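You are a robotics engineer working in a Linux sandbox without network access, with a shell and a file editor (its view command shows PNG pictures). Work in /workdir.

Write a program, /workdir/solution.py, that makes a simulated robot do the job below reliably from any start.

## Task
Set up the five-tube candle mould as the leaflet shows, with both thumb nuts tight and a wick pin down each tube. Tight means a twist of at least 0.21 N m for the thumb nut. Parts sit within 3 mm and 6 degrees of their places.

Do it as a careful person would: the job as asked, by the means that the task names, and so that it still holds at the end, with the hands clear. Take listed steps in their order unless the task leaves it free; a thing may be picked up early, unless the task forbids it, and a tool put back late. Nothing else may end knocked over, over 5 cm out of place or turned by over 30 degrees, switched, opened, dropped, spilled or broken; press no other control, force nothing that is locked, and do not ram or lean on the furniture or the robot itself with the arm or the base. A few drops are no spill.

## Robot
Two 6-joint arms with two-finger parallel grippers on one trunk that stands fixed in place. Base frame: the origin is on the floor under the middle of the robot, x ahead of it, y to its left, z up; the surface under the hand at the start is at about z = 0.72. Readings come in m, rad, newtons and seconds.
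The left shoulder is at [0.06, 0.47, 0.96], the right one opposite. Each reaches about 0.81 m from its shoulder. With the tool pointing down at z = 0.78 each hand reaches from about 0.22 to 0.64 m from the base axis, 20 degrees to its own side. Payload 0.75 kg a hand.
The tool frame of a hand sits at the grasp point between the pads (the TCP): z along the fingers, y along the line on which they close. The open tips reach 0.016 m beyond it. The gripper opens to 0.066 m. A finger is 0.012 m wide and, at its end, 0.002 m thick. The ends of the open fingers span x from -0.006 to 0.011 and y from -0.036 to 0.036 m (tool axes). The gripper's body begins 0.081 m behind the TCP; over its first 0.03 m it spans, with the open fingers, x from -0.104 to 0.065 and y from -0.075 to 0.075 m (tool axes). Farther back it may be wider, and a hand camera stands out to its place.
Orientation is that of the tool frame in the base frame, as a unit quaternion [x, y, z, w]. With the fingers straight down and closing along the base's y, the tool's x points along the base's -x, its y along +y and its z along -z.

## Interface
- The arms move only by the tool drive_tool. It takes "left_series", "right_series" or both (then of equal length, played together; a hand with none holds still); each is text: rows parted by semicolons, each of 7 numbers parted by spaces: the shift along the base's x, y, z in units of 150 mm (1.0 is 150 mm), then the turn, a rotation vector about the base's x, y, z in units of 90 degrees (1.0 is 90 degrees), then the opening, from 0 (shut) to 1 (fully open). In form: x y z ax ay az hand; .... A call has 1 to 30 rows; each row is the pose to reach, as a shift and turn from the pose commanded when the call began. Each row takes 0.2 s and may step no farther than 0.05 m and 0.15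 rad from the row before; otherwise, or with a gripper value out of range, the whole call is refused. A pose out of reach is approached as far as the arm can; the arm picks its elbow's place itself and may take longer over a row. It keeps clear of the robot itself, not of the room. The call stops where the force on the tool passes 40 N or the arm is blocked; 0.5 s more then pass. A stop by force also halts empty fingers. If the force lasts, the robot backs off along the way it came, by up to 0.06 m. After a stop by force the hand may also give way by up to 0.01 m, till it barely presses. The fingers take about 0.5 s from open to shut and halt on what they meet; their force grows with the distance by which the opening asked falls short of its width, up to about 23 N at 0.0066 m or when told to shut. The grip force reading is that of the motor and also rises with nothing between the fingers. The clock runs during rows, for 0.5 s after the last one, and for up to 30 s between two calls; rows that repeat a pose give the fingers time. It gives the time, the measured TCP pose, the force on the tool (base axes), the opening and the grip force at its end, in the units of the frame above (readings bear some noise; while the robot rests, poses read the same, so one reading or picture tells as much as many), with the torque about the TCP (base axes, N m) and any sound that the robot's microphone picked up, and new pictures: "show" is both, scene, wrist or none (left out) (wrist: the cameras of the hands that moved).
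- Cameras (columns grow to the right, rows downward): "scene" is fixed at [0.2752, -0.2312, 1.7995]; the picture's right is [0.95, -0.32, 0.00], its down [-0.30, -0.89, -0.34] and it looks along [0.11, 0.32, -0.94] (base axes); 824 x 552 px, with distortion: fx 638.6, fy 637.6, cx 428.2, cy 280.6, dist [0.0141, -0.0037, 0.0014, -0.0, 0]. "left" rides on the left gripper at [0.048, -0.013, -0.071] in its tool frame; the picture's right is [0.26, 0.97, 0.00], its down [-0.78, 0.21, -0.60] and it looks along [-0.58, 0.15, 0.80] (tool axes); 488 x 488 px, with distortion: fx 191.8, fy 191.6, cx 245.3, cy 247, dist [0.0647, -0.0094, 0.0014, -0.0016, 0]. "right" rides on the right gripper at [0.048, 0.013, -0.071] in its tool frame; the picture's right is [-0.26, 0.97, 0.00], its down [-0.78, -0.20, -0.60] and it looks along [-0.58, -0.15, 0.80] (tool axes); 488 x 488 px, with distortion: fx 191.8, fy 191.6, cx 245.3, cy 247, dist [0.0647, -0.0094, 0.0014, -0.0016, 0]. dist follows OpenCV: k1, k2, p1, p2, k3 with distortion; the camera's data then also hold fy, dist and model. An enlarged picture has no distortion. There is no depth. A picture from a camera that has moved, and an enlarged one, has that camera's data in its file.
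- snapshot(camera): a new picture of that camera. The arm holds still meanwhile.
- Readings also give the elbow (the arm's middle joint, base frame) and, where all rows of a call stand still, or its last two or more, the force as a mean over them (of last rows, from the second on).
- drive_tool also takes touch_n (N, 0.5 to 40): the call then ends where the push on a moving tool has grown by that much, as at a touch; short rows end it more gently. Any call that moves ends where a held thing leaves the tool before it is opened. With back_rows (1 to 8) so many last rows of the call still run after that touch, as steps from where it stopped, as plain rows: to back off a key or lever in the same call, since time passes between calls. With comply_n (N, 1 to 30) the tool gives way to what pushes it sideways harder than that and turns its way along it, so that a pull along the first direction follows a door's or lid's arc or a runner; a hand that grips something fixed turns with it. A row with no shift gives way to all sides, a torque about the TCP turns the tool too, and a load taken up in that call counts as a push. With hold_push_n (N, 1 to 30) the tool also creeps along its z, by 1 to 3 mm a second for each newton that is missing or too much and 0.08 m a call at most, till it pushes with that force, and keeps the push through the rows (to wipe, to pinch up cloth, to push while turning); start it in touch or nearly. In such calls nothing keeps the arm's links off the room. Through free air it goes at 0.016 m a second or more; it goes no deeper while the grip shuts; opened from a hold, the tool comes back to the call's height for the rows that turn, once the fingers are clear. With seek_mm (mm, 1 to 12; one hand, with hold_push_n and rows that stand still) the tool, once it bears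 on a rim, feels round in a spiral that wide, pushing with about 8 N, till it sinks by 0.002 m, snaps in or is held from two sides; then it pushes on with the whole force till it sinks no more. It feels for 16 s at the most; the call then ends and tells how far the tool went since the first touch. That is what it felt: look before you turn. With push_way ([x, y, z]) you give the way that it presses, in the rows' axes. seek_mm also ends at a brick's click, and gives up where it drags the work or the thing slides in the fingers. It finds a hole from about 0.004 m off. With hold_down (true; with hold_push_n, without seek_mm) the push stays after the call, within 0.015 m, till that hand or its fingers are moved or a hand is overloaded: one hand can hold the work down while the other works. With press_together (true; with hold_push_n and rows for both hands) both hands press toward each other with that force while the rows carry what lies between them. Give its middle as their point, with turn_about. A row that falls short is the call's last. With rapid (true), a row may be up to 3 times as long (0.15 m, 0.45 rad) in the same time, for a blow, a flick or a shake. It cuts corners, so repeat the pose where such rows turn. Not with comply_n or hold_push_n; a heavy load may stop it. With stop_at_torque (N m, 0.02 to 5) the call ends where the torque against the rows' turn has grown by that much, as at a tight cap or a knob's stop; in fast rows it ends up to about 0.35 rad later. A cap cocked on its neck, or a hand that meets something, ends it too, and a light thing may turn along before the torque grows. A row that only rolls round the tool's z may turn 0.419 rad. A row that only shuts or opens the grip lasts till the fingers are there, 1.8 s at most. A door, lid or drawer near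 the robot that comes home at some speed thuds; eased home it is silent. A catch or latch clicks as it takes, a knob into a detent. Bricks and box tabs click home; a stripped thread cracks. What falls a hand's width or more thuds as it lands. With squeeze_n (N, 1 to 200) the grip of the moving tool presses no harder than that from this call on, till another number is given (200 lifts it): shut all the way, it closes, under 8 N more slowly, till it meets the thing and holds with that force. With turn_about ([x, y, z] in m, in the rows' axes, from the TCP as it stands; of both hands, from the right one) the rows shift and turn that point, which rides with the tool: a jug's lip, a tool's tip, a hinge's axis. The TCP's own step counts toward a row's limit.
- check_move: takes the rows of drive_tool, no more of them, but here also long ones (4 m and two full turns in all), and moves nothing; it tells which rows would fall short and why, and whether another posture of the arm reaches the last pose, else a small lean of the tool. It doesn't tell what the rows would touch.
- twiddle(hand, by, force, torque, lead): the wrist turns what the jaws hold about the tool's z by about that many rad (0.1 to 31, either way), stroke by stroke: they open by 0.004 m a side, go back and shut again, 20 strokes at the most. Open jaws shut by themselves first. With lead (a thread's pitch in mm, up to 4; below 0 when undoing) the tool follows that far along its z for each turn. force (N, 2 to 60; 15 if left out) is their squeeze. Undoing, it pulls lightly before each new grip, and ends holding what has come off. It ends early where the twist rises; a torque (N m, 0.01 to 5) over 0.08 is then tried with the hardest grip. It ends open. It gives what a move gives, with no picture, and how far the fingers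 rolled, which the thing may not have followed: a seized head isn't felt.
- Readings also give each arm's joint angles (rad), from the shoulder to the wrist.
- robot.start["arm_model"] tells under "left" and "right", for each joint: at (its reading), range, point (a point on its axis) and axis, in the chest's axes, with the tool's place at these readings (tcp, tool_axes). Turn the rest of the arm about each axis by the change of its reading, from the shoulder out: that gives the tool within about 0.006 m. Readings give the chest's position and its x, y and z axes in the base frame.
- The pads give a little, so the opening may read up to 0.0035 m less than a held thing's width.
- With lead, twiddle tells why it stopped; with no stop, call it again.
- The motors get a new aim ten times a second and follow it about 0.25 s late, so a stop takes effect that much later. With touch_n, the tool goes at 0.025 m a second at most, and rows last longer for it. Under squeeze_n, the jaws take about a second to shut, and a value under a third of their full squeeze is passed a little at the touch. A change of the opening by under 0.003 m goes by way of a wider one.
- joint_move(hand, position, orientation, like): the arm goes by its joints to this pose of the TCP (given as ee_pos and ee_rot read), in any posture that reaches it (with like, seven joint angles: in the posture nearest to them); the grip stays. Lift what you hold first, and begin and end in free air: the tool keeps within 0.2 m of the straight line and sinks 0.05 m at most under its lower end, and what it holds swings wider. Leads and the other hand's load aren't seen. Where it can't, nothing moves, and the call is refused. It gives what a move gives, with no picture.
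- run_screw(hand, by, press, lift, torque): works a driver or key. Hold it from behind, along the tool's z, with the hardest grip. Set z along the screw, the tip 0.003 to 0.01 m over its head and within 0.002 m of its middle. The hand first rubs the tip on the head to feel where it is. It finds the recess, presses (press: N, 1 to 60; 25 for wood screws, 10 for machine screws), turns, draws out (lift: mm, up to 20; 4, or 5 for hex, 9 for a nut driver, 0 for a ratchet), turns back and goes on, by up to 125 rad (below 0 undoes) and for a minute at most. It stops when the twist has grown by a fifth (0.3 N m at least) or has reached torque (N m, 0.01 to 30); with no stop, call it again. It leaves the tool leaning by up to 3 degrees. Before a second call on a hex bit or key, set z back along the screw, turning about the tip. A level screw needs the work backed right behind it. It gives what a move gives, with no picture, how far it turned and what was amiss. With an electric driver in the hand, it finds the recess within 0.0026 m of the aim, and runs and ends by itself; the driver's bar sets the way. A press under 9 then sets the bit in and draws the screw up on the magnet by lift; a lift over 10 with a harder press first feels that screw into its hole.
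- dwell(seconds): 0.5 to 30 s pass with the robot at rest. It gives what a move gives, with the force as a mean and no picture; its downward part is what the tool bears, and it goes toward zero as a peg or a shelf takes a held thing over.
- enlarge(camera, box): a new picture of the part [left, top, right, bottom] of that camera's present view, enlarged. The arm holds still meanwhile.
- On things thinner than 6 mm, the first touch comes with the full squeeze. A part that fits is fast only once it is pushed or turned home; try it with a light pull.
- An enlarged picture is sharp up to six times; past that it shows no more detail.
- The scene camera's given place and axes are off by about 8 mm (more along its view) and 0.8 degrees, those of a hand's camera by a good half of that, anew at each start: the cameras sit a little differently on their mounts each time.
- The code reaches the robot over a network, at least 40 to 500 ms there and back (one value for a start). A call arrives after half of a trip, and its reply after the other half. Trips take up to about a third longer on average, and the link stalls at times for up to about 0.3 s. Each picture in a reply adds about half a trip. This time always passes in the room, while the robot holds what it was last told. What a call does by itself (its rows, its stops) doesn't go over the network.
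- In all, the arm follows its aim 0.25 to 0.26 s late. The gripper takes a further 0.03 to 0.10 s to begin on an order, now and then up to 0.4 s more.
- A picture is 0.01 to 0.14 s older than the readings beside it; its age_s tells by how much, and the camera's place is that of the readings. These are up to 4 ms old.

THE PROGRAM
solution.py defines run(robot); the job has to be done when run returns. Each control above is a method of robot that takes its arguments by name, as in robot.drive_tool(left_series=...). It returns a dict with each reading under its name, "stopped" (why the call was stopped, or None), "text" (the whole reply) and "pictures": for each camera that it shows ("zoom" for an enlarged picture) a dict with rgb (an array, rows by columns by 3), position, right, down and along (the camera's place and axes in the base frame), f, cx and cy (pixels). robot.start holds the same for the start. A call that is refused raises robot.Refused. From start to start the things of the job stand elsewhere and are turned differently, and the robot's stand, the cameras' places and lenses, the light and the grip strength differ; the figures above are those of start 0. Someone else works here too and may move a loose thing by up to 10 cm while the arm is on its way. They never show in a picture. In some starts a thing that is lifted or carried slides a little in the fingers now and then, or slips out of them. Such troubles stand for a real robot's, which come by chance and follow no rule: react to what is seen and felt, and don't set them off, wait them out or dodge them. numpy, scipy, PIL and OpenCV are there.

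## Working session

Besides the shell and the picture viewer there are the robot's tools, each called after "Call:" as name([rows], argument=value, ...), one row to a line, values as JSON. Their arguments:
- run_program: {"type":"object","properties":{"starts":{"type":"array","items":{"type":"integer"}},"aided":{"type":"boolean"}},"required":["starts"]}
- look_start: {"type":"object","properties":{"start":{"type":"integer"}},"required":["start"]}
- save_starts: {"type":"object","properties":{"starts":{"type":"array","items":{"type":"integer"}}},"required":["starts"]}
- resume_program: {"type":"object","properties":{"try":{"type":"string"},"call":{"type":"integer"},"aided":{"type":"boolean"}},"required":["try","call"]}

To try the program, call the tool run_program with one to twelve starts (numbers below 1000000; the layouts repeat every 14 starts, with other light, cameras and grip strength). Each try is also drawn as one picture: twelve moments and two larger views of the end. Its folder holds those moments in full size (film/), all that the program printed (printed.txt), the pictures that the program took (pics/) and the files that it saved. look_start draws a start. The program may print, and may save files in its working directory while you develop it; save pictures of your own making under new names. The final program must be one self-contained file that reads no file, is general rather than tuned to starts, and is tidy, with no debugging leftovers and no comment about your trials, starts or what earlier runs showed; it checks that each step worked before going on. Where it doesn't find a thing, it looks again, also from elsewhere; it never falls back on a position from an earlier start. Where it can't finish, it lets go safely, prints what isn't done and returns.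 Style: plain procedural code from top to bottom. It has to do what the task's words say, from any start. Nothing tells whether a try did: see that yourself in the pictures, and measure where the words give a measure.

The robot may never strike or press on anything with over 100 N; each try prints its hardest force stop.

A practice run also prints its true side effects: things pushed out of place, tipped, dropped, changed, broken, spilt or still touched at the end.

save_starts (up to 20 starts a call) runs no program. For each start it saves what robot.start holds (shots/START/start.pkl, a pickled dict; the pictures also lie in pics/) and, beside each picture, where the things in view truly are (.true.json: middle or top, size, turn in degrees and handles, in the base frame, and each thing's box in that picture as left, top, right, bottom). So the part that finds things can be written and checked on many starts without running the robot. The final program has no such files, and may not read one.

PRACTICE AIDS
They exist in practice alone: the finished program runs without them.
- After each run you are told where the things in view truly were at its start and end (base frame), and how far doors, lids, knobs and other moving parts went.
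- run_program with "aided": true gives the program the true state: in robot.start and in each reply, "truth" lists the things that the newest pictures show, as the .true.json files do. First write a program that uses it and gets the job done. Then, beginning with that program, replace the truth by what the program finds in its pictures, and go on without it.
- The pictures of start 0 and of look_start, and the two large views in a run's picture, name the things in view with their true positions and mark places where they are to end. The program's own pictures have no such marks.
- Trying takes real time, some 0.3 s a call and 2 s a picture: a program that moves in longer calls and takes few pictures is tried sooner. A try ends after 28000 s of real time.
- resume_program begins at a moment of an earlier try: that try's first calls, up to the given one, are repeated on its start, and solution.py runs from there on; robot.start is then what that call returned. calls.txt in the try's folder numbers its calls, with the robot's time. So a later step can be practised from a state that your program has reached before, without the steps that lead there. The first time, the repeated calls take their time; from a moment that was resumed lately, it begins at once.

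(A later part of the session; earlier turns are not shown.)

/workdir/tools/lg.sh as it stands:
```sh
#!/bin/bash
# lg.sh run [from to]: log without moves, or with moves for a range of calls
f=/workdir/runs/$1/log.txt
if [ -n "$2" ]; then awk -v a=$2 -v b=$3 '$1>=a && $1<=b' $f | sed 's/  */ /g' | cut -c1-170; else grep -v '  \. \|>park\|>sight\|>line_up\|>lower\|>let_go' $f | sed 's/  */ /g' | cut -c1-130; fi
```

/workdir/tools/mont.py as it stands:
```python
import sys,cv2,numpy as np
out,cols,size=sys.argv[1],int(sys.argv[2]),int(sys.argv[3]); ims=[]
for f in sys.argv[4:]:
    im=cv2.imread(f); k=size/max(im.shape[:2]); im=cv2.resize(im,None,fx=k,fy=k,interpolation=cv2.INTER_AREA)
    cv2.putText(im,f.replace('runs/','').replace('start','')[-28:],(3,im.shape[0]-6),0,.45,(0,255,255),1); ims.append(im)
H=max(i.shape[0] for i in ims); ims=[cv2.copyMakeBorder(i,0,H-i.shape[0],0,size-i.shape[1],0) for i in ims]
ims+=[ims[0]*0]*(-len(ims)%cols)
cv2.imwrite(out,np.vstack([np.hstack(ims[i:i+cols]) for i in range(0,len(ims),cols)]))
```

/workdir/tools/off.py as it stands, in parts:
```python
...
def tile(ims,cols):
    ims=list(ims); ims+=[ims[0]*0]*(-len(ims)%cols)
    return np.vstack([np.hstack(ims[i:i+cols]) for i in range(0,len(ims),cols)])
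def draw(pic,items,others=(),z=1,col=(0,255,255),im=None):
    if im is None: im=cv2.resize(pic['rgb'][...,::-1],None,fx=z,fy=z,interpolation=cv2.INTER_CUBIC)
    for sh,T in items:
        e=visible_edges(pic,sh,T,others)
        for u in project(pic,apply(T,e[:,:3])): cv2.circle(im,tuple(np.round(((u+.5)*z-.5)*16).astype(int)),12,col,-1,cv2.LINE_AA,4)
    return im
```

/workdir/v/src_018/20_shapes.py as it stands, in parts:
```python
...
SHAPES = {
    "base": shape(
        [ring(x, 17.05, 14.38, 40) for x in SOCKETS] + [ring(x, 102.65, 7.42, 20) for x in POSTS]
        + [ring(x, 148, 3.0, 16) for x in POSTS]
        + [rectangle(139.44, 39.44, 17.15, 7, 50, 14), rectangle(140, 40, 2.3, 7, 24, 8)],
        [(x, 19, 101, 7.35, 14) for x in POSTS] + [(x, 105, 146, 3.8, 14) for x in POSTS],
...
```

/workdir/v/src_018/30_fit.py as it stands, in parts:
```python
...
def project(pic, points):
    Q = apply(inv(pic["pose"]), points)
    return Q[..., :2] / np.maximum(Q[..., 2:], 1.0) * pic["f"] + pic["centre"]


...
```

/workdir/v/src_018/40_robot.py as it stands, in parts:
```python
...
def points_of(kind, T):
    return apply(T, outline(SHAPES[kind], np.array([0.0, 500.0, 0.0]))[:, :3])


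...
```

```bash
cd /workdir && tools/lg.sh 018_start38 915 962 | grep -v "SET\|park" | cut -c1-130; echo; tools/lg.sh 018_start38 1022 1050 | grep -v "SET\|park" | cut -c1-130;  echo; tools/lg.sh 018_start38 1122 1138 | grep -v "SET\|park" | cut -c1-130
```

```text
 915 1658.1 . dr r [ 566.9 -158.1 1015.3] e [ 0.3 0.2 -0.8] [ 0. 0.3 -0.2] F [ 1. -0. -5.] Mz -0.01 g 11.8 f 29 
 916 1661.7 . dr r [ 404.2 125.3 1017. ] e [-0.3 -1.6 0.8] [-0.4 0.1 0.1] F [ -9. -14. -3.] Mz 0.11 g 11.8 f 29 
 916 1661.7 >sight_held right
 917 1661.7 fit f178 score 0.65 n 119 d [-0.1 -1.1 -0.2 -0.7 0.1 -0. ]
 917 1661.7 >sight_seat right 80 [404.5 126.9 871. ]/45
 918 1663.9 . dr r [392.8 86.4 998.6] e [-0.6 1.8 -0.5] [-0. -0.4 0.2] F [ 8. 12. 0.] Mz 0.01 g 11.8 f 29 
 918 1663.9 >sight_mould right [406.5 130.1 854.4]/0
 919 1663.9 fit f179 score 0.49 n 208 d [ 0. 1. 0. 0. -0. -0.2]
 920 1666.2 . dr r [406.3 124.4 999.2] e [ 1.3 -1.5 0.1] [ 0.4 0.1 -0.1] F [ -9. -14. -3.] Mz 0.03 g 11.8 f 29 
 920 1666.2 >sight_held right
 921 1666.2 fit f180 score 0.70 n 116 d [ 0.1 0.1 -0.1 -0. -0. 0. ]
 921 1666.2 >line_up right [404.3 126. 871.3]/46 [[84.76 0.89 88.97]] 108.50 0.90
 922 1668.2 . dr r [404.4 125.9 990.4] e [ 0.1 -0.1 0.6] [ 0. -0.1 -0.4] F [-0. -1. 3.] Mz 0.08 g 11.8 f 29 
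 923 1670.0 . dr r [403.8 126.4 980.8] e [-0.6 0.5 0.7] [-0. 0. -0.] F [ 1. -0. 4.] Mz -0.02 g 11.8 f 29 
 923 1670.0 >lower right [404.3 126. 871.3]/46 [[84.76 0.89 88.97]] (10 102)
 924 1671.5 . dr r [404. 126.3 975.5] e [ 0.2 -0.1 -1.3] [-0. 0.1 -0.1] F [2. 2. 3.] Mz 0.0 g 11.8 f 28 
 925 1673.1 . dr r [404.2 127. 974. ] e [0.2 0.7 2.5] [ 0.1 -0.2 0.1] F [1. 0. 3.] Mz -0.02 g 11.8 f 28 
 926 1674.0 . dr r [403.8 126.7 969.4] e [-0.4 -0.3 -1.1] [-0.1 -0.1 0.2] F [2. 1. 4.] Mz 0.05 g 11.8 f 29 
 927 1675.7 . dr r [403.8 126.9 957.9] e [0.2 0.6 0.5] [-0.1 0.1 0.1] F [-0. -1. 3.] Mz 0.04 g 11.8 f 28 
 928 1677.7 . dr r [403.7 126.5 946.8] e [-0.1 -0.4 0.9] [-0. -0. -0.] F [1. 1. 3.] Mz 0.03 g 11.8 f 29 
 929 1679.7 . dr r [403.9 127.1 934.6] e [ 0.1 0.6 -0.1] [-0. 0. -0.] F [2. 0. 2.] Mz 0.02 g 11.8 f 29 
 930 1681.7 . dr r [404.3 126.9 923.1] e [ 0.5 -0.2 0.5] [ 0. -0.1 0. ] F [0. 0. 3.] Mz 0.0 g 11.8 f 28 
 931 1683.4 . dr r [404.6 126.6 912.1] e [ 0.6 -0.1 1. ] [ 0.3 -0.2 -0.1] F [1. 2. 4.] Mz 0.01 g 11.8 f 29 
 932 1685.4 . dr r [404.8 127.2 899.1] e [ 0.9 0.8 -1. ] [ 0. -0.1 -0.1] F [1. 2. 3.] Mz 0.01 g 11.8 f 29 
 933 1687.3 . dr r [405.3 126.9 890.5] e [1.2 0.1 3.4] [ 0.3 -0. -0.1] F [2. 2. 3.] Mz -0.03 g 11.8 f 29 
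 934 1688.2 . dr r [405.5 127. 888. ] e [0.2 0.1 0.2] [ 0. -0. -0.] F [2. 3. 4.] Mz -0.01 g 11.8 f 29 
 935 1689.2 . dr r [405.4 127. 886.1] e [-0.1 -0. 0.5] [-0. 0. 0.] F [2. 3. 4.] Mz -0.02 g 11.8 f 29 
 936 1692.3 . dr r [405.3 126.4 882.8] e [-0. -0.6 -3.3] [ 0.1 0.3 -0.2] F [1. 1. 2.] Mz -0.07 g 11.8 f 29 
 937 1693.9 . dr r [405.3 126.3 881.8] e [0.5 0.2 3. ] [ 0.1 -0.2 0.1] F [-3. -5. 3.] Mz -0.11 g 11.8 f 29 
 938 1694.8 . dr r [405.4 126.4 881.7] e [0. 0.1 2.9] [0. 0. 0.1] F [-1. -4. 6.] Mz 0.0 g 11.8 f 28 
 939 1698.0 . dr r [406.2 126.5 881.3] e [ 0.8 0.1 -0.4] [ 0.3 0. -0.2] F [4. 4. 7.] Mz 0.0 g 11.8 f 29 
 940 1701.3 . dr r [405.7 126.1 881.1] e [-0.4 -0.5 -0.2] [-0.3 0.1 0.1] F [-1. -2. 6.] Mz 0.05 g 11.8 f 28 
 941 1704.5 . dr r [405.6 126.2 880.8] e [-0.1 0.1 -0.3] [ 0. 0.1 -0.1] F [-2. -4. 6.] Mz 0.03 g 11.8 f 29 
 942 1707.6 . dr r [406.1 126.7 880.8] e [0.4 0.5 0. ] [ 0.2 -0.2 -0.1] F [3. 2. 7.] Mz -0.03 g 11.8 f 29 
 943 1710.8 . dr r [405.6 126.7 880.7] e [-0.4 -0. -0.2] [-0.3 0.2 0.3] F [3. 2. 6.] Mz -0.01 g 11.8 f 28 
 943 1710.8 <lower 9.42
 943 1710.8 >let_go right
 944 1711.9 . dr r [405.5 126.6 881. ] e [-0.1 -0. -1.7] [-0.1 0. -0. ] F [ 6. 8. -3.] Mz -0.03 g 11.8 f 29 
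 945 1713.7 . dr r [405.1 127.2 881.6] e [-0.5 0.5 -1.1] [ 0. -0. 0.2] F [3. 5. 0.] Mz 0.02 g 19.6 f 0 
 946 1715.9 . dr r [402.1 123.5 905.5] e [ -3.5 -3.1 -10.2] [-1.1 0.4 0.3] F [-0. 1. -6.] Mz 0.03 g 19.6 f 0 
 947 1717.5 . dr r [404.2 126.9 916.3] e [-1.4 0.3 0.7] [ 0. 0.4 -0.3] F [ 1. 4. -4.] Mz -0.01 g 19.6 f 0 
 947 1717.5 >check_seat right pin@[407. 131. 758.] 80
 948 1717.5 fit f181 score 0.49 n 71 d [-0.1 0.1 -0.4 -0. 0.1 -0. ]
 949 1717.5 fit f182 score 0.51 n 69 d [-0.1 0.2 -1.6 -0.8 0.1 0. ]
 949 1717.5 PRINT Setback: the pin does not sit in its place
 949 1717.5 >survey
 950 1723.4 . dr r [ 62.2 -198. 1003.4] e [2.2 2. 3.4] [0.4 0.1 0.3] F [1. 7. 1.] Mz 0.04 g 19.6 f 0 
 958 1723.4 >find_mould {}
 958 1723.4 STOCK gone new missing []
 958 1723.4 STEP pin
 958 1723.4 >take left pin@[407. 127. 758.] [408.3 124.1 882.4]/0
 959 1733.1 . dr l [408.9 123.2 910.4] e [ 0.7 -0.9 -0.2] [ 0.1 -0. 0.2] F [-8. 8. -1.] Mz 0.01 g 26.7 f 0 
 960 1734.1 . dr l [408.5 123.6 930.4] e [ 0.3 -0.4 -2. ] [ 0.1 -0.1 0.3] F [-0. -0. -5.] Mz 0.08 g 26.7 f 0 
 961 1734.1 fit f183 score 0.37 n 68 d [ 0.1 1.6 -0.1 0.2 -0.2 -0. ]
 961 1734.1 PRINT Setback: the pin is not where it was
 961 1734.1 >survey
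 962 1738.5 . dr l [ 60.4 197.1 1002.8] e [ 0.4 -2.9 2.8] [-0.4 0.2 -0.4] F [ 0. -7. 2.] Mz 0.02 g 26.7 f 0 

1022 1854.9 . dr r [403.2 129. 993.4] e [1.5 2.2 8.3] [ 0.9 -0.9 0.2] F [2. 5. 8.] Mz 0.01 g 11.1 f 31 
1023 1856.7 . dr r [403.5 128.8 993.3] e [ 1.3 2. 11.2] [ 1.1 -1.1 0.3] F [ 4. 9. 13.] Mz 0.04 g 11.1 f 32 
1024 1858.5 . dr r [402.4 127. 993.5] e [ 0.2 0.8 11.4] [ 0.9 -0.6 0.2] F [-0. -2. 13.] Mz 0.06 g 11.1 f 32 
1025 1860.3 . dr r [403.2 127.1 993.1] e [ 1.4 1.9 11.1] [ 1.1 -0.6 0. ] F [-3. -6. 17.] Mz 0.17 g 11.2 f 32 
1026 1862.0 . dr r [405.3 126.1 992.7] e [ 3. 1.6 10.7] [ 1.2 -0.6 -0.2] F [ 3. 4. 22.] Mz -0.02 g 11.2 f 32 
1027 1864.0 . dr r [404.2 124.5 987.3] e [0.5 1.1 7.4] [ 0.4 -0.3 0.2] F [-1. -4. 23.] Mz 0.01 g 11.2 f 32 
1028 1865.6 . dr r [403.7 125. 984.8] e [0. 2. 4.9] [ 0.6 -0.4 0.5] F [ 2. 5. 27.] Mz -0.09 g 11.8 f 32 
1029 1867.1 . dr r [402.1 119.9 961.9] e [ -1.4 -3.2 -18.1] [-1.7 1.3 -0.5] F [-2. -4. 20.] Mz 0.14 g 6.2 f 32 
1030 1869.3 . dr r [399.1 117.5 960.9] e [ -4.2 -5.7 -19.2] [-2. 1.7 -0.4] F [-1. -1. 6.] Mz 0.0 g 6.2 f 32 
1031 1871.6 . dr r [398.8 119. 964. ] e [ -2.8 -4.3 -16.1] [-2. 1.1 -0.3] F [ -5. -12. -2.] Mz 0.0 g 6.2 f 32 
1032 1873.8 . dr r [400. 124.2 973.3] e [-0.8 -0.3 -6.8] [-0.4 0.4 -0. ] F [-3. -6. -4.] Mz -0.04 g 6.2 f 32 
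1033 1875.3 . dr r [401.8 125.8 979.8] e [ 0.8 0.2 -0.3] [-0.2 -0.3 0. ] F [ 1. 3. -1.] Mz -0.1 g 6.2 f 32 
1033 1875.3 >lower right [401.7 126.8 871.6]/49 [[89.22 0.24 85.36]] (10 102)
1034 1876.9 . dr r [401.9 125.4 969.5] e [ 0.5 -0.6 -6.3] [-0.4 0. -0.2] F [0. 1. 3.] Mz -0.04 g 6.2 f 32 
1035 1878.8 . dr r [400.4 126.8 953.8] e [-1.2 0.6 -3.7] [-0.2 0.4 0.4] F [2. 2. 2.] Mz 0.0 g 6.2 f 32 
1036 1880.8 . dr r [401.7 127.4 944.2] e [0.5 0.4 2.5] [-0. 0.2 -0.3] F [-1. -2. 4.] Mz -0.03 g 6.2 f 32 
1037 1881.7 . dr r [402. 127.8 944.1] e [0.3 0.5 3.4] [ 0.3 -0.2 0.1] F [1. 1. 5.] Mz 0.02 g 6.2 f 32 
1038 1884.9 . dr r [401.8 128.6 943.4] e [-0.2 0.7 -0.7] [ 0.3 -0.2 0.1] F [1. 3. 4.] Mz 0.01 g 6.2 f 32 
1039 1888.1 . dr r [401.4 128.7 943.2] e [-0.4 0.2 -0.2] [-0. 0. 0.1] F [0. 2. 5.] Mz 0.0 g 5.8 f 32 
1040 1891.2 . dr r [400.6 128.5 941.8] e [-0.8 -0.2 -1.4] [ 0.1 0.3 -0.2] F [-3. -7. 2.] Mz 0.06 g 5.8 f 32 
1041 1892.2 . dr r [400.6 128.4 941.8] e [ 0. -0.1 2.4] [-0. 0. -0.] F [-3. -4. 4.] Mz -0.05 g 5.8 f 32 
1042 1895.3 . dr r [399.4 129.2 940.1] e [-1.2 0.7 -1.7] [-0.2 -0.1 0.2] F [-2. -1. 4.] Mz -0.01 g 5.8 f 32 
1043 1898.5 . dr r [400.8 128.8 939.3] e [ 1.4 -0.4 -0.8] [-0.1 -0.5 0.2] F [1. 4. 6.] Mz -0.06 g 5.8 f 32 
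1044 1899.5 . dr r [401. 128.7 939.3] e [ 0.2 -0.1 2.5] [ 0.1 0.1 -0. ] F [2. 3. 6.] Mz -0.05 g 5.8 f 32 
1044 1899.5 <lower 67.78
1045 1902.1 . dr r [402. 126. 985.7] e [ 0.3 -0.7 -5.9] [-0.5 0.3 -0.3] F [ 0. 2. -5.] Mz 0.14 g 5.8 f 32 
1045 1902.1 >sight_seat right 80 [402.2 127.2 871.6]/49
1046 1903.8 . dr r [371.2 93. 999.7] e [ 1.1 -1.6 0.1] [ 0.1 0. -0.3] F [ 7. 13. 0.] Mz -0.02 g 5.8 f 32 
1046 1903.8 >sight_mould right [405.8 130.3 854.2]/0
1047 1903.8 fit f218 score 0.48 n 272 d [ 0.2 1.1 0.2 0. -0.1 -1.2]
1048 1906.0 . dr r [ 398.1 127.5 1001.1] e [-3.7 0.8 1.5] [0.3 0. 0.2] F [ -7. -14. -2.] Mz -0.02 g 5.8 f 32 
1048 1906.0 >sight_held right
1049 1906.0 fit f219 score 0.19 n 104 d [-0.6 3. -0.2 1.4 0.3 -0. ]
1049 1906.0 fit f220 score 0.24 n 94 d [ 2. 8.9 1.3 4.2 -0.1 -0. ]
1049 1906.0 PRINT Setback: the pin can't be made out in the fingers
1049 1906.0 >survey
1050 1908.1 . dr r [ 398.2 127.7 1014.9] e [ 0.1 0.2 -2. ] [-0.2 0.1 0. ] F [ 1. 3. -3.] Mz -0.03 g 5.8 f 32 

1122 2022.2 . dr r [401.6 127.4 992.4] e [ 1.2 0.9 11.4] [ 1.2 -1. 0.3] F [ 1. 4. 15.] Mz 0.05 g 11.5 f 32 
1123 2024.0 . dr r [402.5 126.5 991.9] e [ 2.2 1.4 11. ] [ 1. -0.7 0.1] F [ 3. 10. 21.] Mz 0.0 g 11.5 f 32 
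1124 2025.7 . dr r [404.1 125. 991.7] e [ 3.1 0.9 10.9] [ 1.1 -0.4 -0.3] F [-3. -5. 21.] Mz 0.06 g 11.5 f 32 
1125 2027.6 . dr r [405.6 121.9 983.6] e [ 3.2 -0.9 4.7] [ 0.2 -0.3 0. ] F [-2. -5. 23.] Mz 0.17 g 11.5 f 32 
1126 2029.2 . dr r [409.8 119.5 982.6] e [ 6.1 -2.1 3.8] [ 0.2 -0.6 -0.4] F [ 4. 6. 27.] Mz -0.02 g 11.6 f 32 
1127 2030.7 . dr r [407.6 118.3 975.7] e [ 1.2 -1.8 -3.1] [-0.3 0.4 -0.4] F [ -4. -10. 23.] Mz 0.1 g 8.7 f 32 
1128 2031.7 . dr r [406.3 118.1 975.7] e [-0.5 -1.4 -3.1] [-0.3 0.4 -0. ] F [ 3. 4. 17.] Mz 0.03 g 8.7 f 32 
1129 2032.6 . dr r [405.3 118.3 975.6] e [-1.3 -1.1 -1.2] [-0.3 0.5 -0.2] F [ 4. 6. 17.] Mz -0.09 g 8.7 f 32 
1130 2033.6 . dr r [405. 119.2 975.7] e [-1.2 -0.3 -1.4] [0. 0.2 0.2] F [ 2. 1. 18.] Mz -0.13 g 8.7 f 32 
1131 2034.5 . dr r [404.5 120.1 975.6] e [-1.4 0.5 -1. ] [-0.3 -0.1 0.1] F [ 1. 2. 16.] Mz -0.04 g 8.7 f 32 
1131 2034.5 >lower right [400.4 127.2 870.6]/47 [[84.56 -0.18 88.52]] (10 102)
1132 2036.1 . dr r [406.2 121.8 975.5] e [1.1 1.5 3.9] [ 0.4 -0.4 -0. ] F [ -4. -13. 21.] Mz -0.05 g 8.6 f 32 
1133 2037.1 . dr r [406.7 122.7 975.3] e [0.5 0.9 1.7] [ 0.2 -0.2 0. ] F [ -4. -10. 23.] Mz -0.04 g 8.6 f 32 
1134 2040.5 . dr r [407. 124. 975.1] e [ 0.3 1.3 -0.2] [ 0.2 -0.1 0.1] F [ -5. -14. 21.] Mz 0.16 g 8.6 f 32 
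1135 2043.6 . dr r [407.3 124.8 974.6] e [ 0.3 0.8 -0.5] [ 0.1 -0.1 0.1] F [ 6. 9. 26.] Mz 0.06 g 8.7 f 32 
1136 2046.7 . dr r [399.4 122.9 944.1] e [ -7.9 -1.9 -30.4] [-2.9 2.3 -0. ] F [ 0. -0. 13.] Mz -0.02 g 6.2 f 24 
1137 2048.7 . dr r [398. 128. 931.3] e [-5.2 3.8 -0.9] [-0. -0.2 0.6] F [ 2. 8. 13.] Mz -0.04 g 2.5 f 13 
1137 2048.7 PRINT Setback: the pin has left the fingers
1137 2048.7 >survey
1138 2050.0 . dr r [397. 121.1 904.9] e [ -6.3 -3.1 -27.3] [-2.7 1.7 -0.2] F [-1. -1. 1.] Mz -0.03 g 12.3 f 0 
```

```bash
cd /workdir && python tools/mont.py v/a.png 3 500 runs/018_start38/f17[9].jpg runs/018_start38/f18[0-3].jpg runs/018_start37/f188.jpg; tools/lg.sh 018_start37 1040 1060 | grep -v "SET\|park" | cut -c1-130
```

```text
1040 1733.9 . dr r [350.7 -30.2 950.8] e [ 0.1 -0.4 0.6] [ 0.2 -0.1 -0.1] F [2. 2. 3.] Mz 0.07 g 11.7 f 27 
1041 1735.8 . dr r [350.7 -30.4 939.2] e [-0. -0.2 0.5] [ 0. -0. 0.1] F [1. 2. 4.] Mz 0.12 g 11.7 f 26 
1042 1737.7 . dr r [350.6 -30.5 927.2] e [-0.1 -0.1 -0. ] [ 0. -0. 0.1] F [1. 2. 3.] Mz 0.07 g 11.7 f 26 
1043 1739.6 . dr r [350.5 -30.3 916.2] e [-0.1 0.2 1. ] [-0.1 0. -0.3] F [0. 2. 3.] Mz 0.09 g 11.7 f 26 
1044 1741.5 . dr r [350.9 -30.3 903.2] e [ 0.4 0. -1. ] [-0. -0. 0.1] F [2. 1. 3.] Mz 0.03 g 11.7 f 26 
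1045 1743.4 . dr r [350.9 -30.1 890.4] e [-0.1 0.1 -0.8] [-0.2 0.1 0.1] F [-0. -1. 3.] Mz 0.08 g 11.7 f 26 
1046 1744.9 . dr r [350.7 -30.3 887. ] e [-0.2 -0.1 0.6] [ 0. -0. -0.] F [2. 2. 3.] Mz 0.06 g 11.7 f 25 
1047 1746.3 . dr r [351.1 -29.6 883.6] e [0.4 0.3 0.5] [-0.1 0. -0. ] F [ 0. -0. 5.] Mz 0.02 g 11.7 f 25 
1048 1747.8 . dr r [351.8 -29.2 883.5] e [0.7 0.4 4. ] [ 0.1 -0.2 0.1] F [ 2. 6. 10.] Mz 0.05 g 11.7 f 26 
1049 1750.9 . dr r [351.8 -29.4 883.5] e [-0. -0.1 -0. ] [ 0.4 -0.2 -0.1] F [-1. -1. 10.] Mz 0.0 g 11.7 f 26 
1050 1754.0 . dr r [351.7 -29.7 883.4] e [-0.1 -0.3 -0.1] [-0.1 0. -0.2] F [-5. -7. 5.] Mz -0.05 g 11.7 f 26 
1051 1757.1 . dr r [351.8 -29.6 883.4] e [ 0.1 0.1 -0. ] [ 0. 0.1 -0. ] F [-2. -5. 7.] Mz 0.07 g 11.7 f 26 
1052 1760.2 . dr r [351.6 -29.9 883.4] e [-0.2 -0.3 0. ] [-0.2 -0.1 -0. ] F [1. 2. 9.] Mz 0.09 g 11.7 f 26 
1053 1763.3 . dr r [351.8 -29.7 883.4] e [ 0.2 0.2 -0.1] [ 0. -0. 0.] F [0. 1. 9.] Mz 0.05 g 11.7 f 26 
1053 1763.3 <lower 10.18
1053 1763.3 >let_go right
1054 1764.2 . dr r [351.5 -30. 883.5] e [-0.3 -0.3 -1.9] [ 0.1 0.2 -0.1] F [ 0. -1. -4.] Mz 0.03 g 11.7 f 26 
1055 1765.5 . dr r [350.2 -30. 883.5] e [-1.6 -0.3 -1.9] [-0. 0.7 0. ] F [-1. -3. -4.] Mz -0.09 g 19.6 f 0 
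1056 1767.6 . dr r [352.4 -32. 912.6] e [ 0.6 -2.3 -5.8] [-0.5 -0.1 -0.1] F [ 1. 0. -4.] Mz -0.1 g 19.6 f 0 
1056 1767.6 >check_seat right pin@[354. -30. 759.] 40
1057 1767.6 fit f188 score 0.23 n 69 d [-0.9 -0.4 -2. 0.4 -1. -0. ]
1058 1767.6 fit f189 score 0.47 n 69 d [ 0.3 -0.3 -6.9 0.4 -1.2 4.9]
1058 1767.6 PRINT Setback: the pin does not sit in its place
1058 1767.6 >survey
1059 1772.6 . dr r [ 60.5 -198.3 1004.2] e [0.5 1.7 4.2] [ 0.3 0.1 -0.3] F [1. 8. 2.] Mz -0.07 g 19.6 f 0 
```

View /workdir/v/a.png

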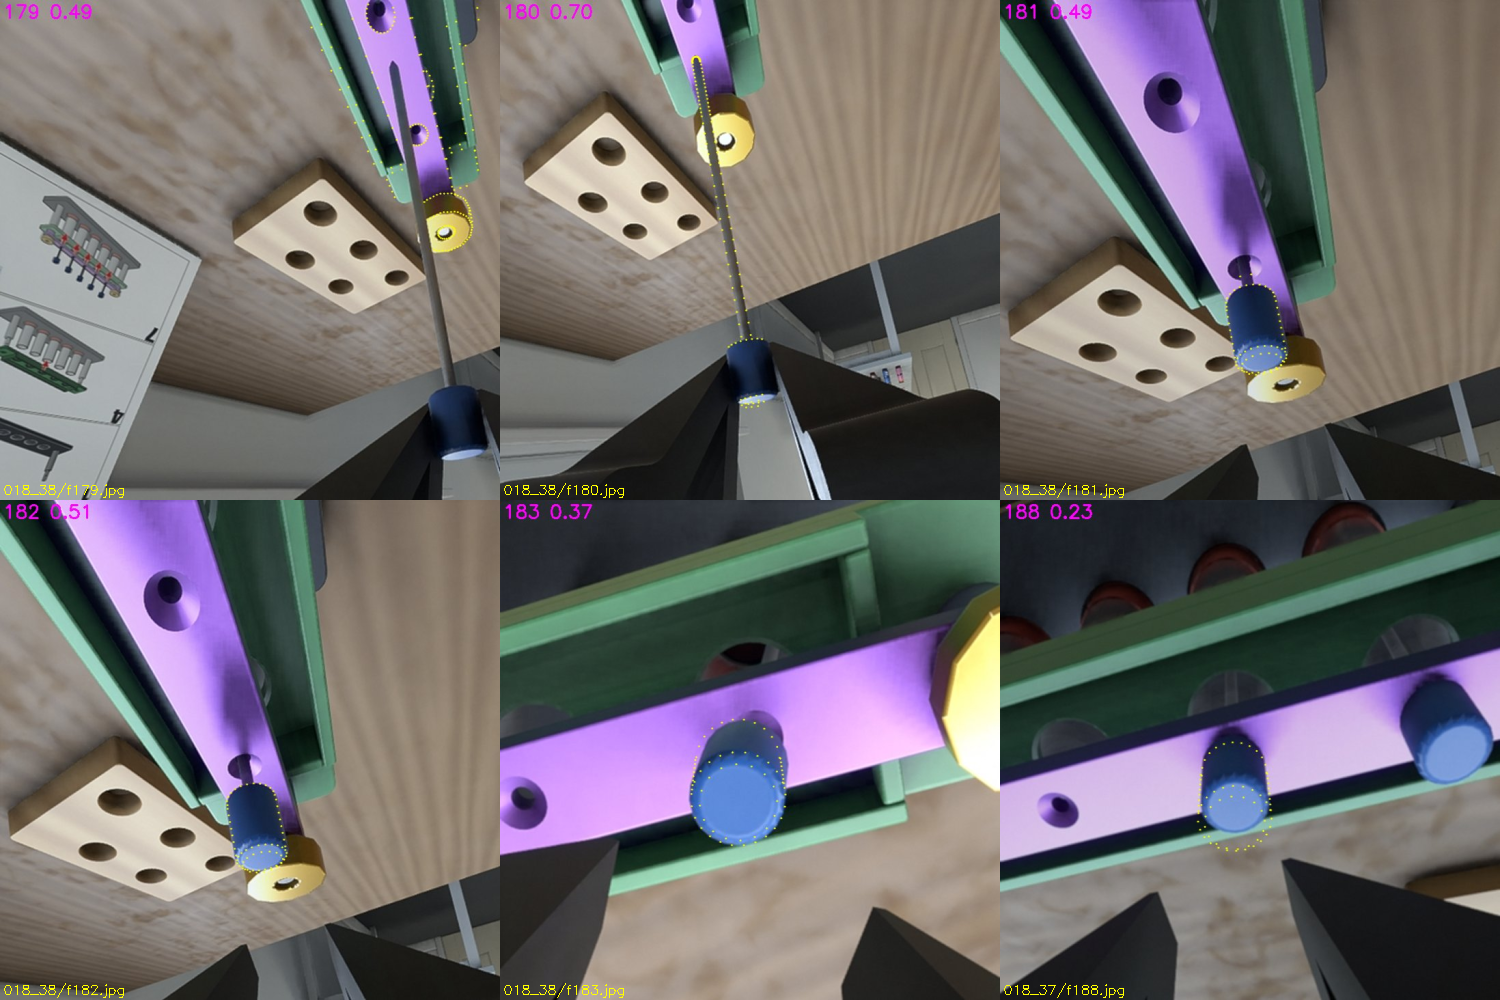

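```bash
cd /workdir
grep -A1 ">check_seat" runs/018_start29/log.txt | grep "fit f" | head -3; grep -h -A1 ">check_seat.* pin" runs/018_start*/log.txt | grep "fit f" | awk '{print $6}' | sort | tr '\n' ' '; cat tools/dims.py | head -50; cat tools/off.py
```

```text
  96  194.0       fit f028 score 0.64 n 103 d [-0.   0.5 -0.1  0.4 -0.1  0. ]
 135  249.5       fit f035 score 0.64 n 104 d [0.  0.6 0.4 0.3 0.1 0. ]
 166  299.6       fit f042 score 0.67 n 104 d [-0.4  0.3  0.2  0.  -0.   0. ]
0.23 0.41 0.47 0.48 0.49 0.49 0.49 0.52 0.54 0.54 0.56 0.56 0.58 0.59 0.59 0.59 0.60 0.60 0.60 0.60 0.60 0.60 0.61 0.61 0.61 0.61 0.61 0.61 0.61 0.61 0.62 0.62 0.63 0.63 0.63 0.63 0.63 0.63 0.64 0.64 0.64 0.64 0.64 0.64 0.64 0.65 0.65 0.65 0.66 0.66 0.66 0.66 0.67 0.67 0.68 0.68 exec(open('/workdir/tools/off.py').read())
import scipy.sparse as sp, scipy.sparse.linalg as spl
# groups: name -> (function of params, initial params, free flags)
def wall(x,z0,z1,r,n,eye): return outline(dict(edges=np.zeros((0,6)),walls=[(x,0,z0,z1,r,n)]),eye)
G={'base':{'socket':(lambda p,e:np.vstack([ring(x,p[1],p[0],60) for x in SOCKETS]),[14.45,16],[1,0]),
           'plate':(lambda p,e:rectangle(p[0]+100,p[0],p[1],7,90,30),[39.55,16],[1,1]),
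           'foot':(lambda p,e:rectangle(p[0]+100,p[0],p[1],7,40,12),[40,.4],[0,1]),
           'post':(lambda p,e:np.vstack([wall(x,18,100,p[0],20,e) for x in POSTS]),[7.4],[1]),
           'stud':(lambda p,e:np.vstack([wall(x,104,146,p[0],20,e) for x in POSTS]),[3.8],[1]),
           'shoulder':(lambda p,e:np.vstack([ring(x,p[1],p[0],20) for x in POSTS]),[7.35,102],[1,1]),
           'tip':(lambda p,e:np.vstack([ring(x,p[1],p[0],20) for x in POSTS]),[3,148],[1,1])},
   'seal':{'in':(lambda p,e:ring(0,p[1],p[0],40),[7.9,30],[1,1]),'out':(lambda p,e:ring(0,p[1],p[0],40),[8.7,30],[1,1]),
           'shoulder':(lambda p,e:ring(0,p[1],p[0],60),[12.95,17.8],[1,1]),'foot':(lambda p,e:ring(0,p[1],p[0],60),[12.95,.5],[1,1]),
           'wall':(lambda p,e:wall(0,2,17,p[0],12,e),[12.95],[1]),'spigot':(lambda p,e:wall(0,20,25,p[0],6,e),[9.9],[1])},
   'tube':{'in':(lambda p,e:ring(0,p[1],p[0],60),[10.65,80],[1,1]),'out':(lambda p,e:ring(0,p[1],p[0],60),[11.7,80],[1,1]),
           'foot':(lambda p,e:ring(0,p[1],p[0],40),[11.95,.3],[1,1]),'wall':(lambda p,e:wall(0,2,78,p[0],40,e),[11.95],[1])}}
if os.path.exists('/workdir/tools/dims2.py'): exec(open('/workdir/tools/dims2.py').read())
P={(k,g):np.array(v[1],float) for k in G for g,v in G[k].items()}; IDX={}; n=0
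for key in P: IDX[key]=n; n+=len(P[key])
def records(runs):
    for r in runs:
        f=open(r+'/fits.pkl','rb'); i=0
        while 1:
            try: d=pickle.load(f)
            except EOFError: break
            i+=1; d['id']=(r,i); yield d
def kind_of(form):
    for k,s in SHAPES.items():
        if s['edges'].shape==form['edges'].shape and np.abs(s['edges']-form['edges']).max()<3: return k
R=[]
for d in records(sys.argv[1:]):
    k=kind_of(d['form']); pic=d['pic']; T=d['result']['pose']
    if 'tool' not in pic or d['result']['score']<0.33 or not d['form']['solids']: continue
    rec=dict(pic=pic,T=T,prior=T,others=[o for o in d['others']],parts=[[k or 'base',np.eye(4)]],cov=spread(5,5,5,.25,.25,3))
    if k is None:
        for kk,S in d['form'].get('parts',[])[1:]: rec['parts'].append([kk,shift(z=PARTS[kk]['seat']-S[2,3])@upright(S)])
        if 'parts' not in d['form']:
          for x,y,z0,z1,r,m in d['form']['walls']:
            if r==12.95: rec['parts'].append(['seal',shift(x,y,10)])
            if r==11.95: rec['parts'].append(['tube',shift(x,y,28)])
    for o in rec['others']:
        if o.get('slot') is None and 'in_hand' in o and o['pose'][2,3]>760: o['pose']=pic['tool']@o['in_hand']
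    if k in G and k!='base' and not d['others']: rec['cov']=spread(5,5,5,.6,.6,3)
    if all(p[0] in G for p in rec['parts']): R.append(rec)
print(len(R),'records')
for it,width in enumerate((2.5,2,1.5,1.5,1.2,1.2,1.2,1.2)):
    rows=[];cols=[];vals=[];rhs=[];m=0;c=n;stat={key:[] for key in P}
    def add(J,cc,b):
        global m
        rows.append(np.repeat(np.arange(len(J))+m,len(cc))); cols.append(np.tile(cc,len(J))); vals.append(J.ravel()); rhs.append(b); m+=len(J)
import os
os.environ['OMP_NUM_THREADS']=os.environ['OPENBLAS_NUM_THREADS']='1'
import glob,pickle,time,sys,json
exec(compile(''.join(open(f).read() for f in sorted(glob.glob('/workdir/src/*.py'))),'solution.py','exec'))
np.set_printoptions(precision=2,suppress=True,linewidth=200)
def tile(ims,cols):
    ims=list(ims); ims+=[ims[0]*0]*(-len(ims)%cols)
    return np.vstack([np.hstack(ims[i:i+cols]) for i in range(0,len(ims),cols)])
def draw(pic,items,others=(),z=1,col=(0,255,255),im=None):
    if im is None: im=cv2.resize(pic['rgb'][...,::-1],None,fx=z,fy=z,interpolation=cv2.INTER_CUBIC)
    for sh,T in items:
        e=visible_edges(pic,sh,T,others)
        for u in project(pic,apply(T,e[:,:3])): cv2.circle(im,tuple(np.round(((u+.5)*z-.5)*16).astype(int)),12,col,-1,cv2.LINE_AA,4)
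    return im
```

```bash
cd /workdir && cat >> tools/off.py <<'E'
def records(r):
    f=open('/workdir/runs/'+r+'/fits.pkl','rb'); i=0
    while 1:
        try: d=pickle.load(f)
        except Exception: break
        i+=1; d['id']=i; yield d
def load_fit(r,n):
    for d in records(r):
        if d['id']==n: return d
def crop(pic,pts,size=380,m=12):
    u=project(pic,pts); c=(u.min(0)+u.max(0))/2; h=np.ptp(u,axis=0).max()/2+m; s=size/(2*h)
    M=np.array([[s,0,-(c[0]-h)*s],[0,s,-(c[1]-h)*s]])
    return dict({k:v for k,v in pic.items() if k!='smooth'},rgb=cv2.warpAffine(pic['rgb'],M,(size,size),flags=cv2.INTER_CUBIC),f=pic['f']*s,centre=(pic['centre']-(c-h))*s)
E
cat > /tmp/a.py <<'E'
exec(open('/workdir/tools/off.py').read())
ims=[]
for r,n,k in (('018_start29',28,'seal'),('018_start29',35,'seal'),('018_start29',37,'seal'),('018_start29',38,'seal'),('018_start38',183,'pin'),('018_start38',182,'pin'),('018_start29',191,'pin'),('018_start29',220,'pin')):
    d=load_fit(r,n); T=d['result']['pose']; P=points_of(k,T); P=P[P[:,2]>P[:,2].max()-31]
    p=crop(d['pic'],P); ims.append(draw(p,[(SHAPES[k],T)],d['others']))
cv2.imwrite('/workdir/v/a.png',tile(ims,4))
E
python /tmp/a.py
```

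```text
(no output)
```

View /workdir/v/a.png

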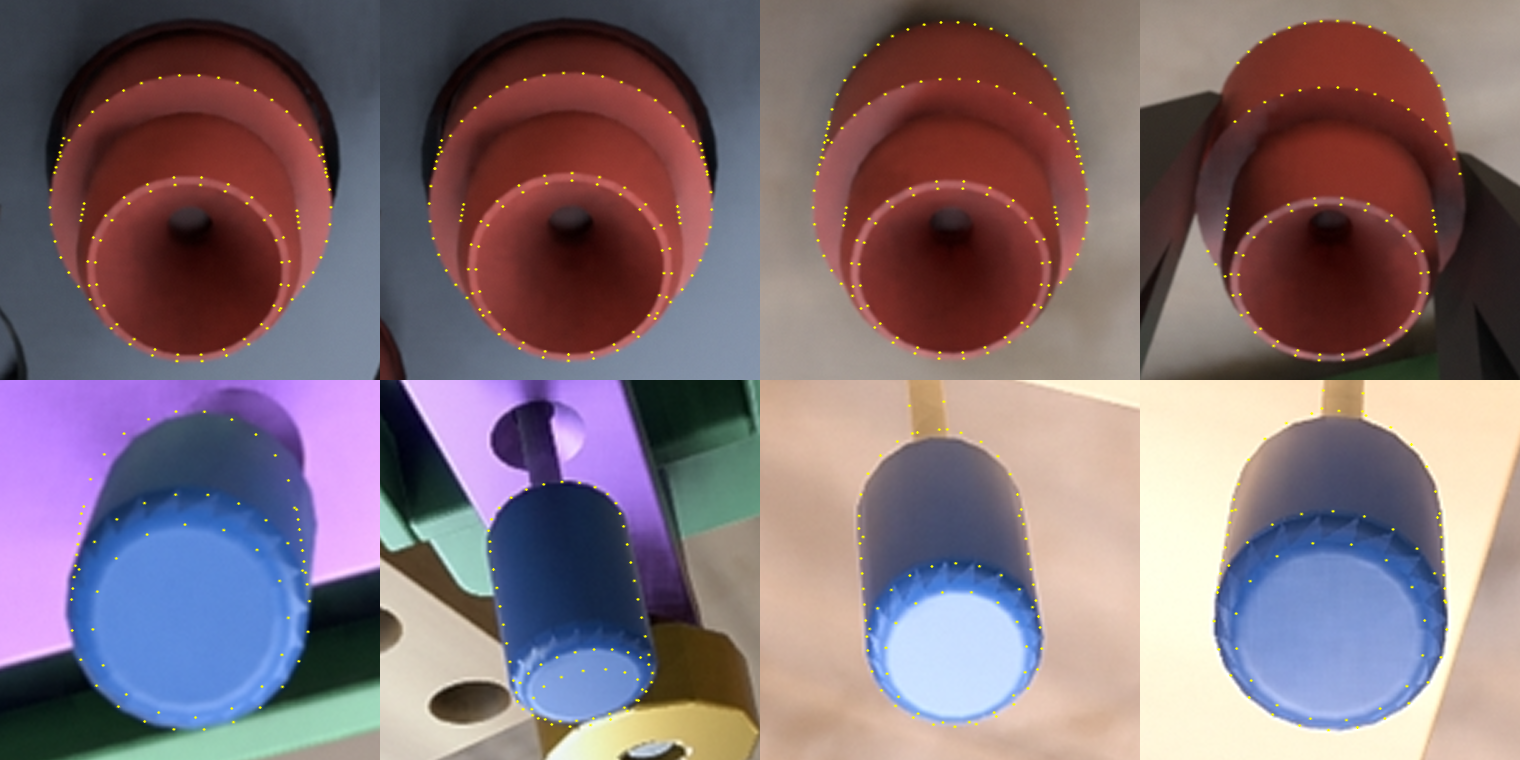

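```bash
cd /workdir && f(){ tools/lg.sh 018_start$1 $2 $3 | grep -v "SET\|park\|>survey\|find_mould" | cut -c1-135; echo; }; f 31 519 523; f 31 537 537;  f 31 1003 1006; f 32 742 746; f 32 759 759; f 35 749 753; f 35 766 766; f 28 436 441; f 30 366 378
```

```text
 519 991.8 . dr r [ 298.1 -262.2 747.5] e [ 0.6 0.4 -0.2] [ 0.1 -0.1 -0. ] F [-2. -2. 4.] Mz 0.06 g 31.9 f 0 
 520 993.2 . dr r [ 298.2 -261.8 747.4] e [ 0.7 0.8 -0.2] [ 0.1 -0.1 -0.1] F [-3. -3. 4.] Mz -0.01 g 17.3 f 32 
 521 995.3 . dr r [ 297.3 -263.6 772.1] e [-0.6 -0.5 0.1] [-0.2 -0. 0.1] F [ 3. 4. -6.] Mz -0.04 g 17.3 f 32 
 521 995.3 >sight_held right
 522 995.3 fit f109 score 0.71 n 162 d [ 0.3 0.1 -0.1 0. 0.2 -0. ]
 522 995.3 >set_in right 0
 523 998.4 . dr r [ 297.4 -264.2 893.4] e [ 0.1 -0.6 -29.6] [ 0.6 -0.3 0.4] F [0. 2. 4.] Mz 0.0 g 0.1 f 24 stopped in row 8 (right hand
 523 998.4 PRINT Setback: the bar has left the fingers

 537 1005.5 STOCK gone new bar@[ 296. -273. 719.]/0 missing []
 537 1005.5 STEP bar
 537 1005.5 >take right bar@[ 296. -273. 719.] [ 295.4 -269.9 746.3]/0

1003 1975.0 . dr r [ 572.2 -297.9 847.5] e [ 0.5 -0.1 -0.3] [-0. -0. -0.1] F [ 1. -0. 4.] Mz 0.08 g 27.0 f 0 
1004 1977.3 . dr r [ 571.5 -297.2 846.4] e [-0.1 0.5 -1.4] [ 0.2 0.2 -0.1] F [1. 1. 4.] Mz -0.07 g 12.5 f 5 
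1005 1979.6 . dr r [ 570.7 -298.1 860.4] e [-1.3 -0.7 -1.9] [-0.2 0.1 0. ] F [ 1. 1. -5.] Mz -0.03 g 12.6 f 3 
1006 1982.3 . dr r [ 572.4 -296.7 882.2] e [ 0.4 0.7 -0.1] [ 0.1 0.2 -0.1] F [4. 2. 0.] Mz -0.03 g 0.0 f 0 stopped in row 5 (right hand
1006 1982.3 PRINT Setback: the pin has left the fingers

 742 1316.0 . dr l [ 355.3 -119.7 737.9] e [ 0.2 0.9 -1. ] [ 0.3 -0.1 0. ] F [-3. 7. 3.] Mz -0.02 g 41.5 f 0 
 743 1317.4 . dr l [ 355.7 -119.9 738. ] e [ 0.5 0.7 -1. ] [ 0.2 -0.3 0. ] F [-2. 2. 2.] Mz -0.09 g 27.0 f 33 
 744 1319.5 . dr l [ 353.3 -117.3 756.9] e [-2. 3. -5.1] [0.9 0.2 0.2] F [ 4. -9. -6.] Mz 0.08 g 27.0 f 33 
 744 1319.5 >sight_held left
 745 1319.5 fit f154 score 0.50 n 80 d [-0.1 0.1 2. 1.2 1.2 -0. ]
 745 1319.5 >set_in left 120
 746 1322.1 . dr l [ 355.1 -120.5 869.5] e [ 1.8 -3.3 -41.7] [-1. -0.4 -0.5] F [ 2. -4. 3.] Mz -0.08 g 0.0 f 16 stopped in row 8 (left 
 746 1322.1 PRINT Setback: the nut has left the fingers

 759 1331.2 STOCK gone new nut@[ 361. -119. 720.]/0 missing []
 759 1331.2 STEP nut
 759 1331.2 >take left nut@[ 361. -119. 720.] [ 355.9 -114. 738.2]/24

 749 1195.3 . dr r [ 653. -294.4 740.6] e [ 0.4 0.4 -0.3] [ 0.1 0.1 -0. ] F [-3. -1. 2.] Mz -0.07 g 41.2 f 0 
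 750 1196.5 . dr r [ 653.4 -293.6 740.7] e [ 0.8 1.3 -0.2] [ 0.2 -0. 0.1] F [-2. 0. 1.] Mz -0.05 g 25.5 f 33 
 751 1198.3 . dr r [ 650.6 -295.5 761.8] e [-1.9 -0.4 -2.9] [-0.5 0.3 0. ] F [16. 5. -7.] Mz 0.01 g 25.5 f 33 
 751 1198.3 >sight_held right
 752 1198.3 fit f142 score 0.76 n 78 d [-1.3 0. -0.3 -0. 1.1 -0.5]
 752 1198.3 >set_in right 120
 753 1200.9 . dr r [ 652.2 -294.9 903.4] e [ 1.6 0.5 -9.7] [ 0.5 -0.5 0.2] F [5. 1. 3.] Mz 0.0 g 0.0 f 18 stopped in row 9 (right hand)
 753 1200.9 PRINT Setback: the nut has left the fingers

 766 1210.1 STOCK gone new nut@[ 652. -304. 720.]/0 missing []
 766 1210.1 STEP nut
 766 1210.1 >take right nut@[ 652. -304. 720.] [ 651.7 -303.9 740.7]/16

 436 743.6 . dr l [696.7 146.9 788.1] e [-1.3 -0.9 -2.2] [ 0.1 0.4 -0.4] F [-16. 5. 5.] Mz 0.09 g 22.4 f 33 
 437 745.4 . dr l [696.8 148.2 810.3] e [-1. 0.4 -4.1] [0.4 0.3 0.1] F [13. -5. -5.] Mz 0.04 g 22.4 f 32 
 437 745.4 >sight_held left
 438 745.4 fit f096 score 0.73 n 111 d [ 2. -0.1 0.8 0.7 -0.8 -0. ]
 438 745.4 >set_down left [540. 455. 721.7]/0
 439 748.2 . dr l [698.5 147.8 952.8] e [ 1.7 -0.4 -10.6] [-0. 0.7 0. ] F [-3. -0. -3.] Mz 0.0 g 22.4 f 33 
 440 749.1 . dr l [697. 149.5 976.6] e [ 0.2 1.3 13.2] [-0.1 -1.1 -0. ] F [19. -7. 1.] Mz -0.09 g 22.4 f 33 
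 440 749.1 PRINT Setback: the left arm is held back
 441 755.4 . dr l [281.2 399.7 962.2] e [ 1.2 -0.3 1.8] [-0.1 -0.4 0.2] F [ 6. -2. -0.] Mz 0.08 g 22.4 f 33 

 366 537.6 fit f090 score 0.61 n 500 d [ 0.4 -0.2 -0.1 0. -0.1 -0. ]
 366 537.6 >sight_held left
 367 537.6 fit f091 score 0.74 n 83 d [-0.2 -0.1 -0.1 -0. 0.1 -0. ]
 367 537.6 >line_up left [265.7 274. 814. ]/30 [[-25.95 0.45 61.63]] 14.50 0.50
 368 539.6 . dr l [265.2 273.9 837.9] e [-0.5 -0.1 -0.6] [ 0. -0.1 0.1] F [ 1. -1. 2.] Mz -0.07 g 22.8 f 33 
 369 541.1 . dr l [265.4 273.4 829.3] e [-0.1 -0.5 0.3] [ 0.2 -0.1 -0.1] F [ 2. -1. 2.] Mz 0.01 g 22.8 f 33 
 369 541.1 >lower left [265.7 274. 814. ]/30 [[-25.95 0.45 61.63]] (10 8)
 370 542.5 . dr l [265.7 273.2 827.5] e [ 0.3 -0.2 2.2] [-0.1 -0.1 -0.1] F [-1. 3. 10.] Mz -0.11 g 22.8 f 32 
 371 543.3 . dr l [265.9 272.9 826.7] e [ 0.1 -0.3 3.1] [-0.3 -0.2 -0. ] F [-3. 6. 16.] Mz -0.25 g 22.8 f 32 
 372 546.2 . dr l [266.8 273.1 826.1] e [ 1. 0.2 -0.6] [-0.2 -0.3 -0.2] F [-5. 8. 14.] Mz -0.29 g 22.8 f 33 
 373 549.2 . dr l [266.2 272.5 826. ] e [-0.7 -0.6 -0.2] [-0.2 0.2 0.3] F [-5. 8. 16.] Mz -0.24 g 22.8 f 33 
 374 552.2 . dr l [265.7 272.2 825.9] e [-0.5 -0.2 -0.1] [-0. -0. 0.3] F [-6. 9. 16.] Mz -0.1 g 22.8 f 33 
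 375 555.2 . dr l [265.8 272.5 825.2] e [ 0.1 0.3 -0.7] [-0.1 0. -0. ] F [-4. 6. 15.] Mz -0.08 g 22.8 f 33 
 376 556.0 . dr l [266. 272.3 825. ] e [ 0.2 -0.2 2.1] [-0.1 -0.1 -0.1] F [-6. 8. 18.] Mz -0.18 g 22.8 f 33 
 377 559.0 . dr l [266.7 272.2 824.7] e [ 0.7 -0.1 -0.3] [-0.1 -0.2 -0.2] F [-6. 10. 18.] Mz -0.36 g 22.8 f 33 
 377 559.0 <lower 10.58
 378 560.3 . dr l [262.9 276.1 834. ] e [-2.8 2.1 -6. ] [ 0.7 0.5 -0.2] F [-2. 1. -6.] Mz 0.05 g 22.8 f 33 
 378 560.3 >sight_seat left 40 [265.6 273.4 814.3]/28
```

```bash
cd /workdir && tools/lg.sh 018_start30 378 460 | grep "fit f\|<lower\|>line_up\|>take" | cut -c1-135;  python tools/mont.py v/a.png 3 500 runs/018_start30/f09[0-2].jpg runs/018_start32/f15[45].jpg runs/018_start35/f144.jpg
```

```text
 380 561.1 fit f092 score 0.61 n 512 d [-0.3 0.2 0.1 -0. -0.1 0.1]
 381 561.1 fit f093 score 0.75 n 82 d [-0.5 -0.2 -0. -0.1 0.3 -0. ]
 381 561.1 >line_up left [265.6 273.6 814.2]/30 [[-26.4 0.61 61.42]] 14.50 0.50
 394 585.2 <lower 12.80
 397 587.4 fit f094 score 0.61 n 520 d [-0.4 0.2 -0.1 0. -0.1 0.1]
 398 587.4 fit f095 score 0.76 n 81 d [ 0.5 0. 0. 0.1 -0.2 -0. ]
 398 587.4 >line_up left [265.6 272.9 814.1]/30 [[-25.96 0.58 61.65]] 14.50 0.50
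 414 613.5 <lower 9.76
 427 626.5 fit f096 score 0.64 n 92 d [-0.6 0.3 -0.1 0.2 0.3 -0.1]
 432 634.5 <lower 1.72
 435 638.4 >take left tube@[359. 440. 721.] [362.4 440.1 793.3]/1
 439 643.9 fit f097 score 0.65 n 148 d [ 3.7 0.8 -0.3 -0.1 -0. -0.1]
 441 645.6 fit f098 score 0.68 n 148 d [ 0. 0. -0.3 -0.1 0. -0.1]
 441 645.6 >line_up left [358.5 439.7 792.6]/1 ([ 3. 0. 10.]) 0 1.00 [0. 0. 1.]
 446 651.9 fit f099 score 0.81 n 121 d [-0.7 -0.7 0. -0.4 0.4 0. ]
 449 656.8 fit f100 score 0.75 n 121 d [-0. 0.1 -0.1 0.1 -0. 0. ]
 451 659.1 fit f101 score 0.58 n 490 d [-0.4 -0.1 0.2 0. -0.1 0.2]
 452 659.1 fit f102 score 0.77 n 122 d [ 0. 0. 0.1 -0. 0. -0. ]
 452 659.1 >line_up left [263.3 276.4 819.4]/1 [[ 2.03 0.92 71.59]] 14.50 0.50
```

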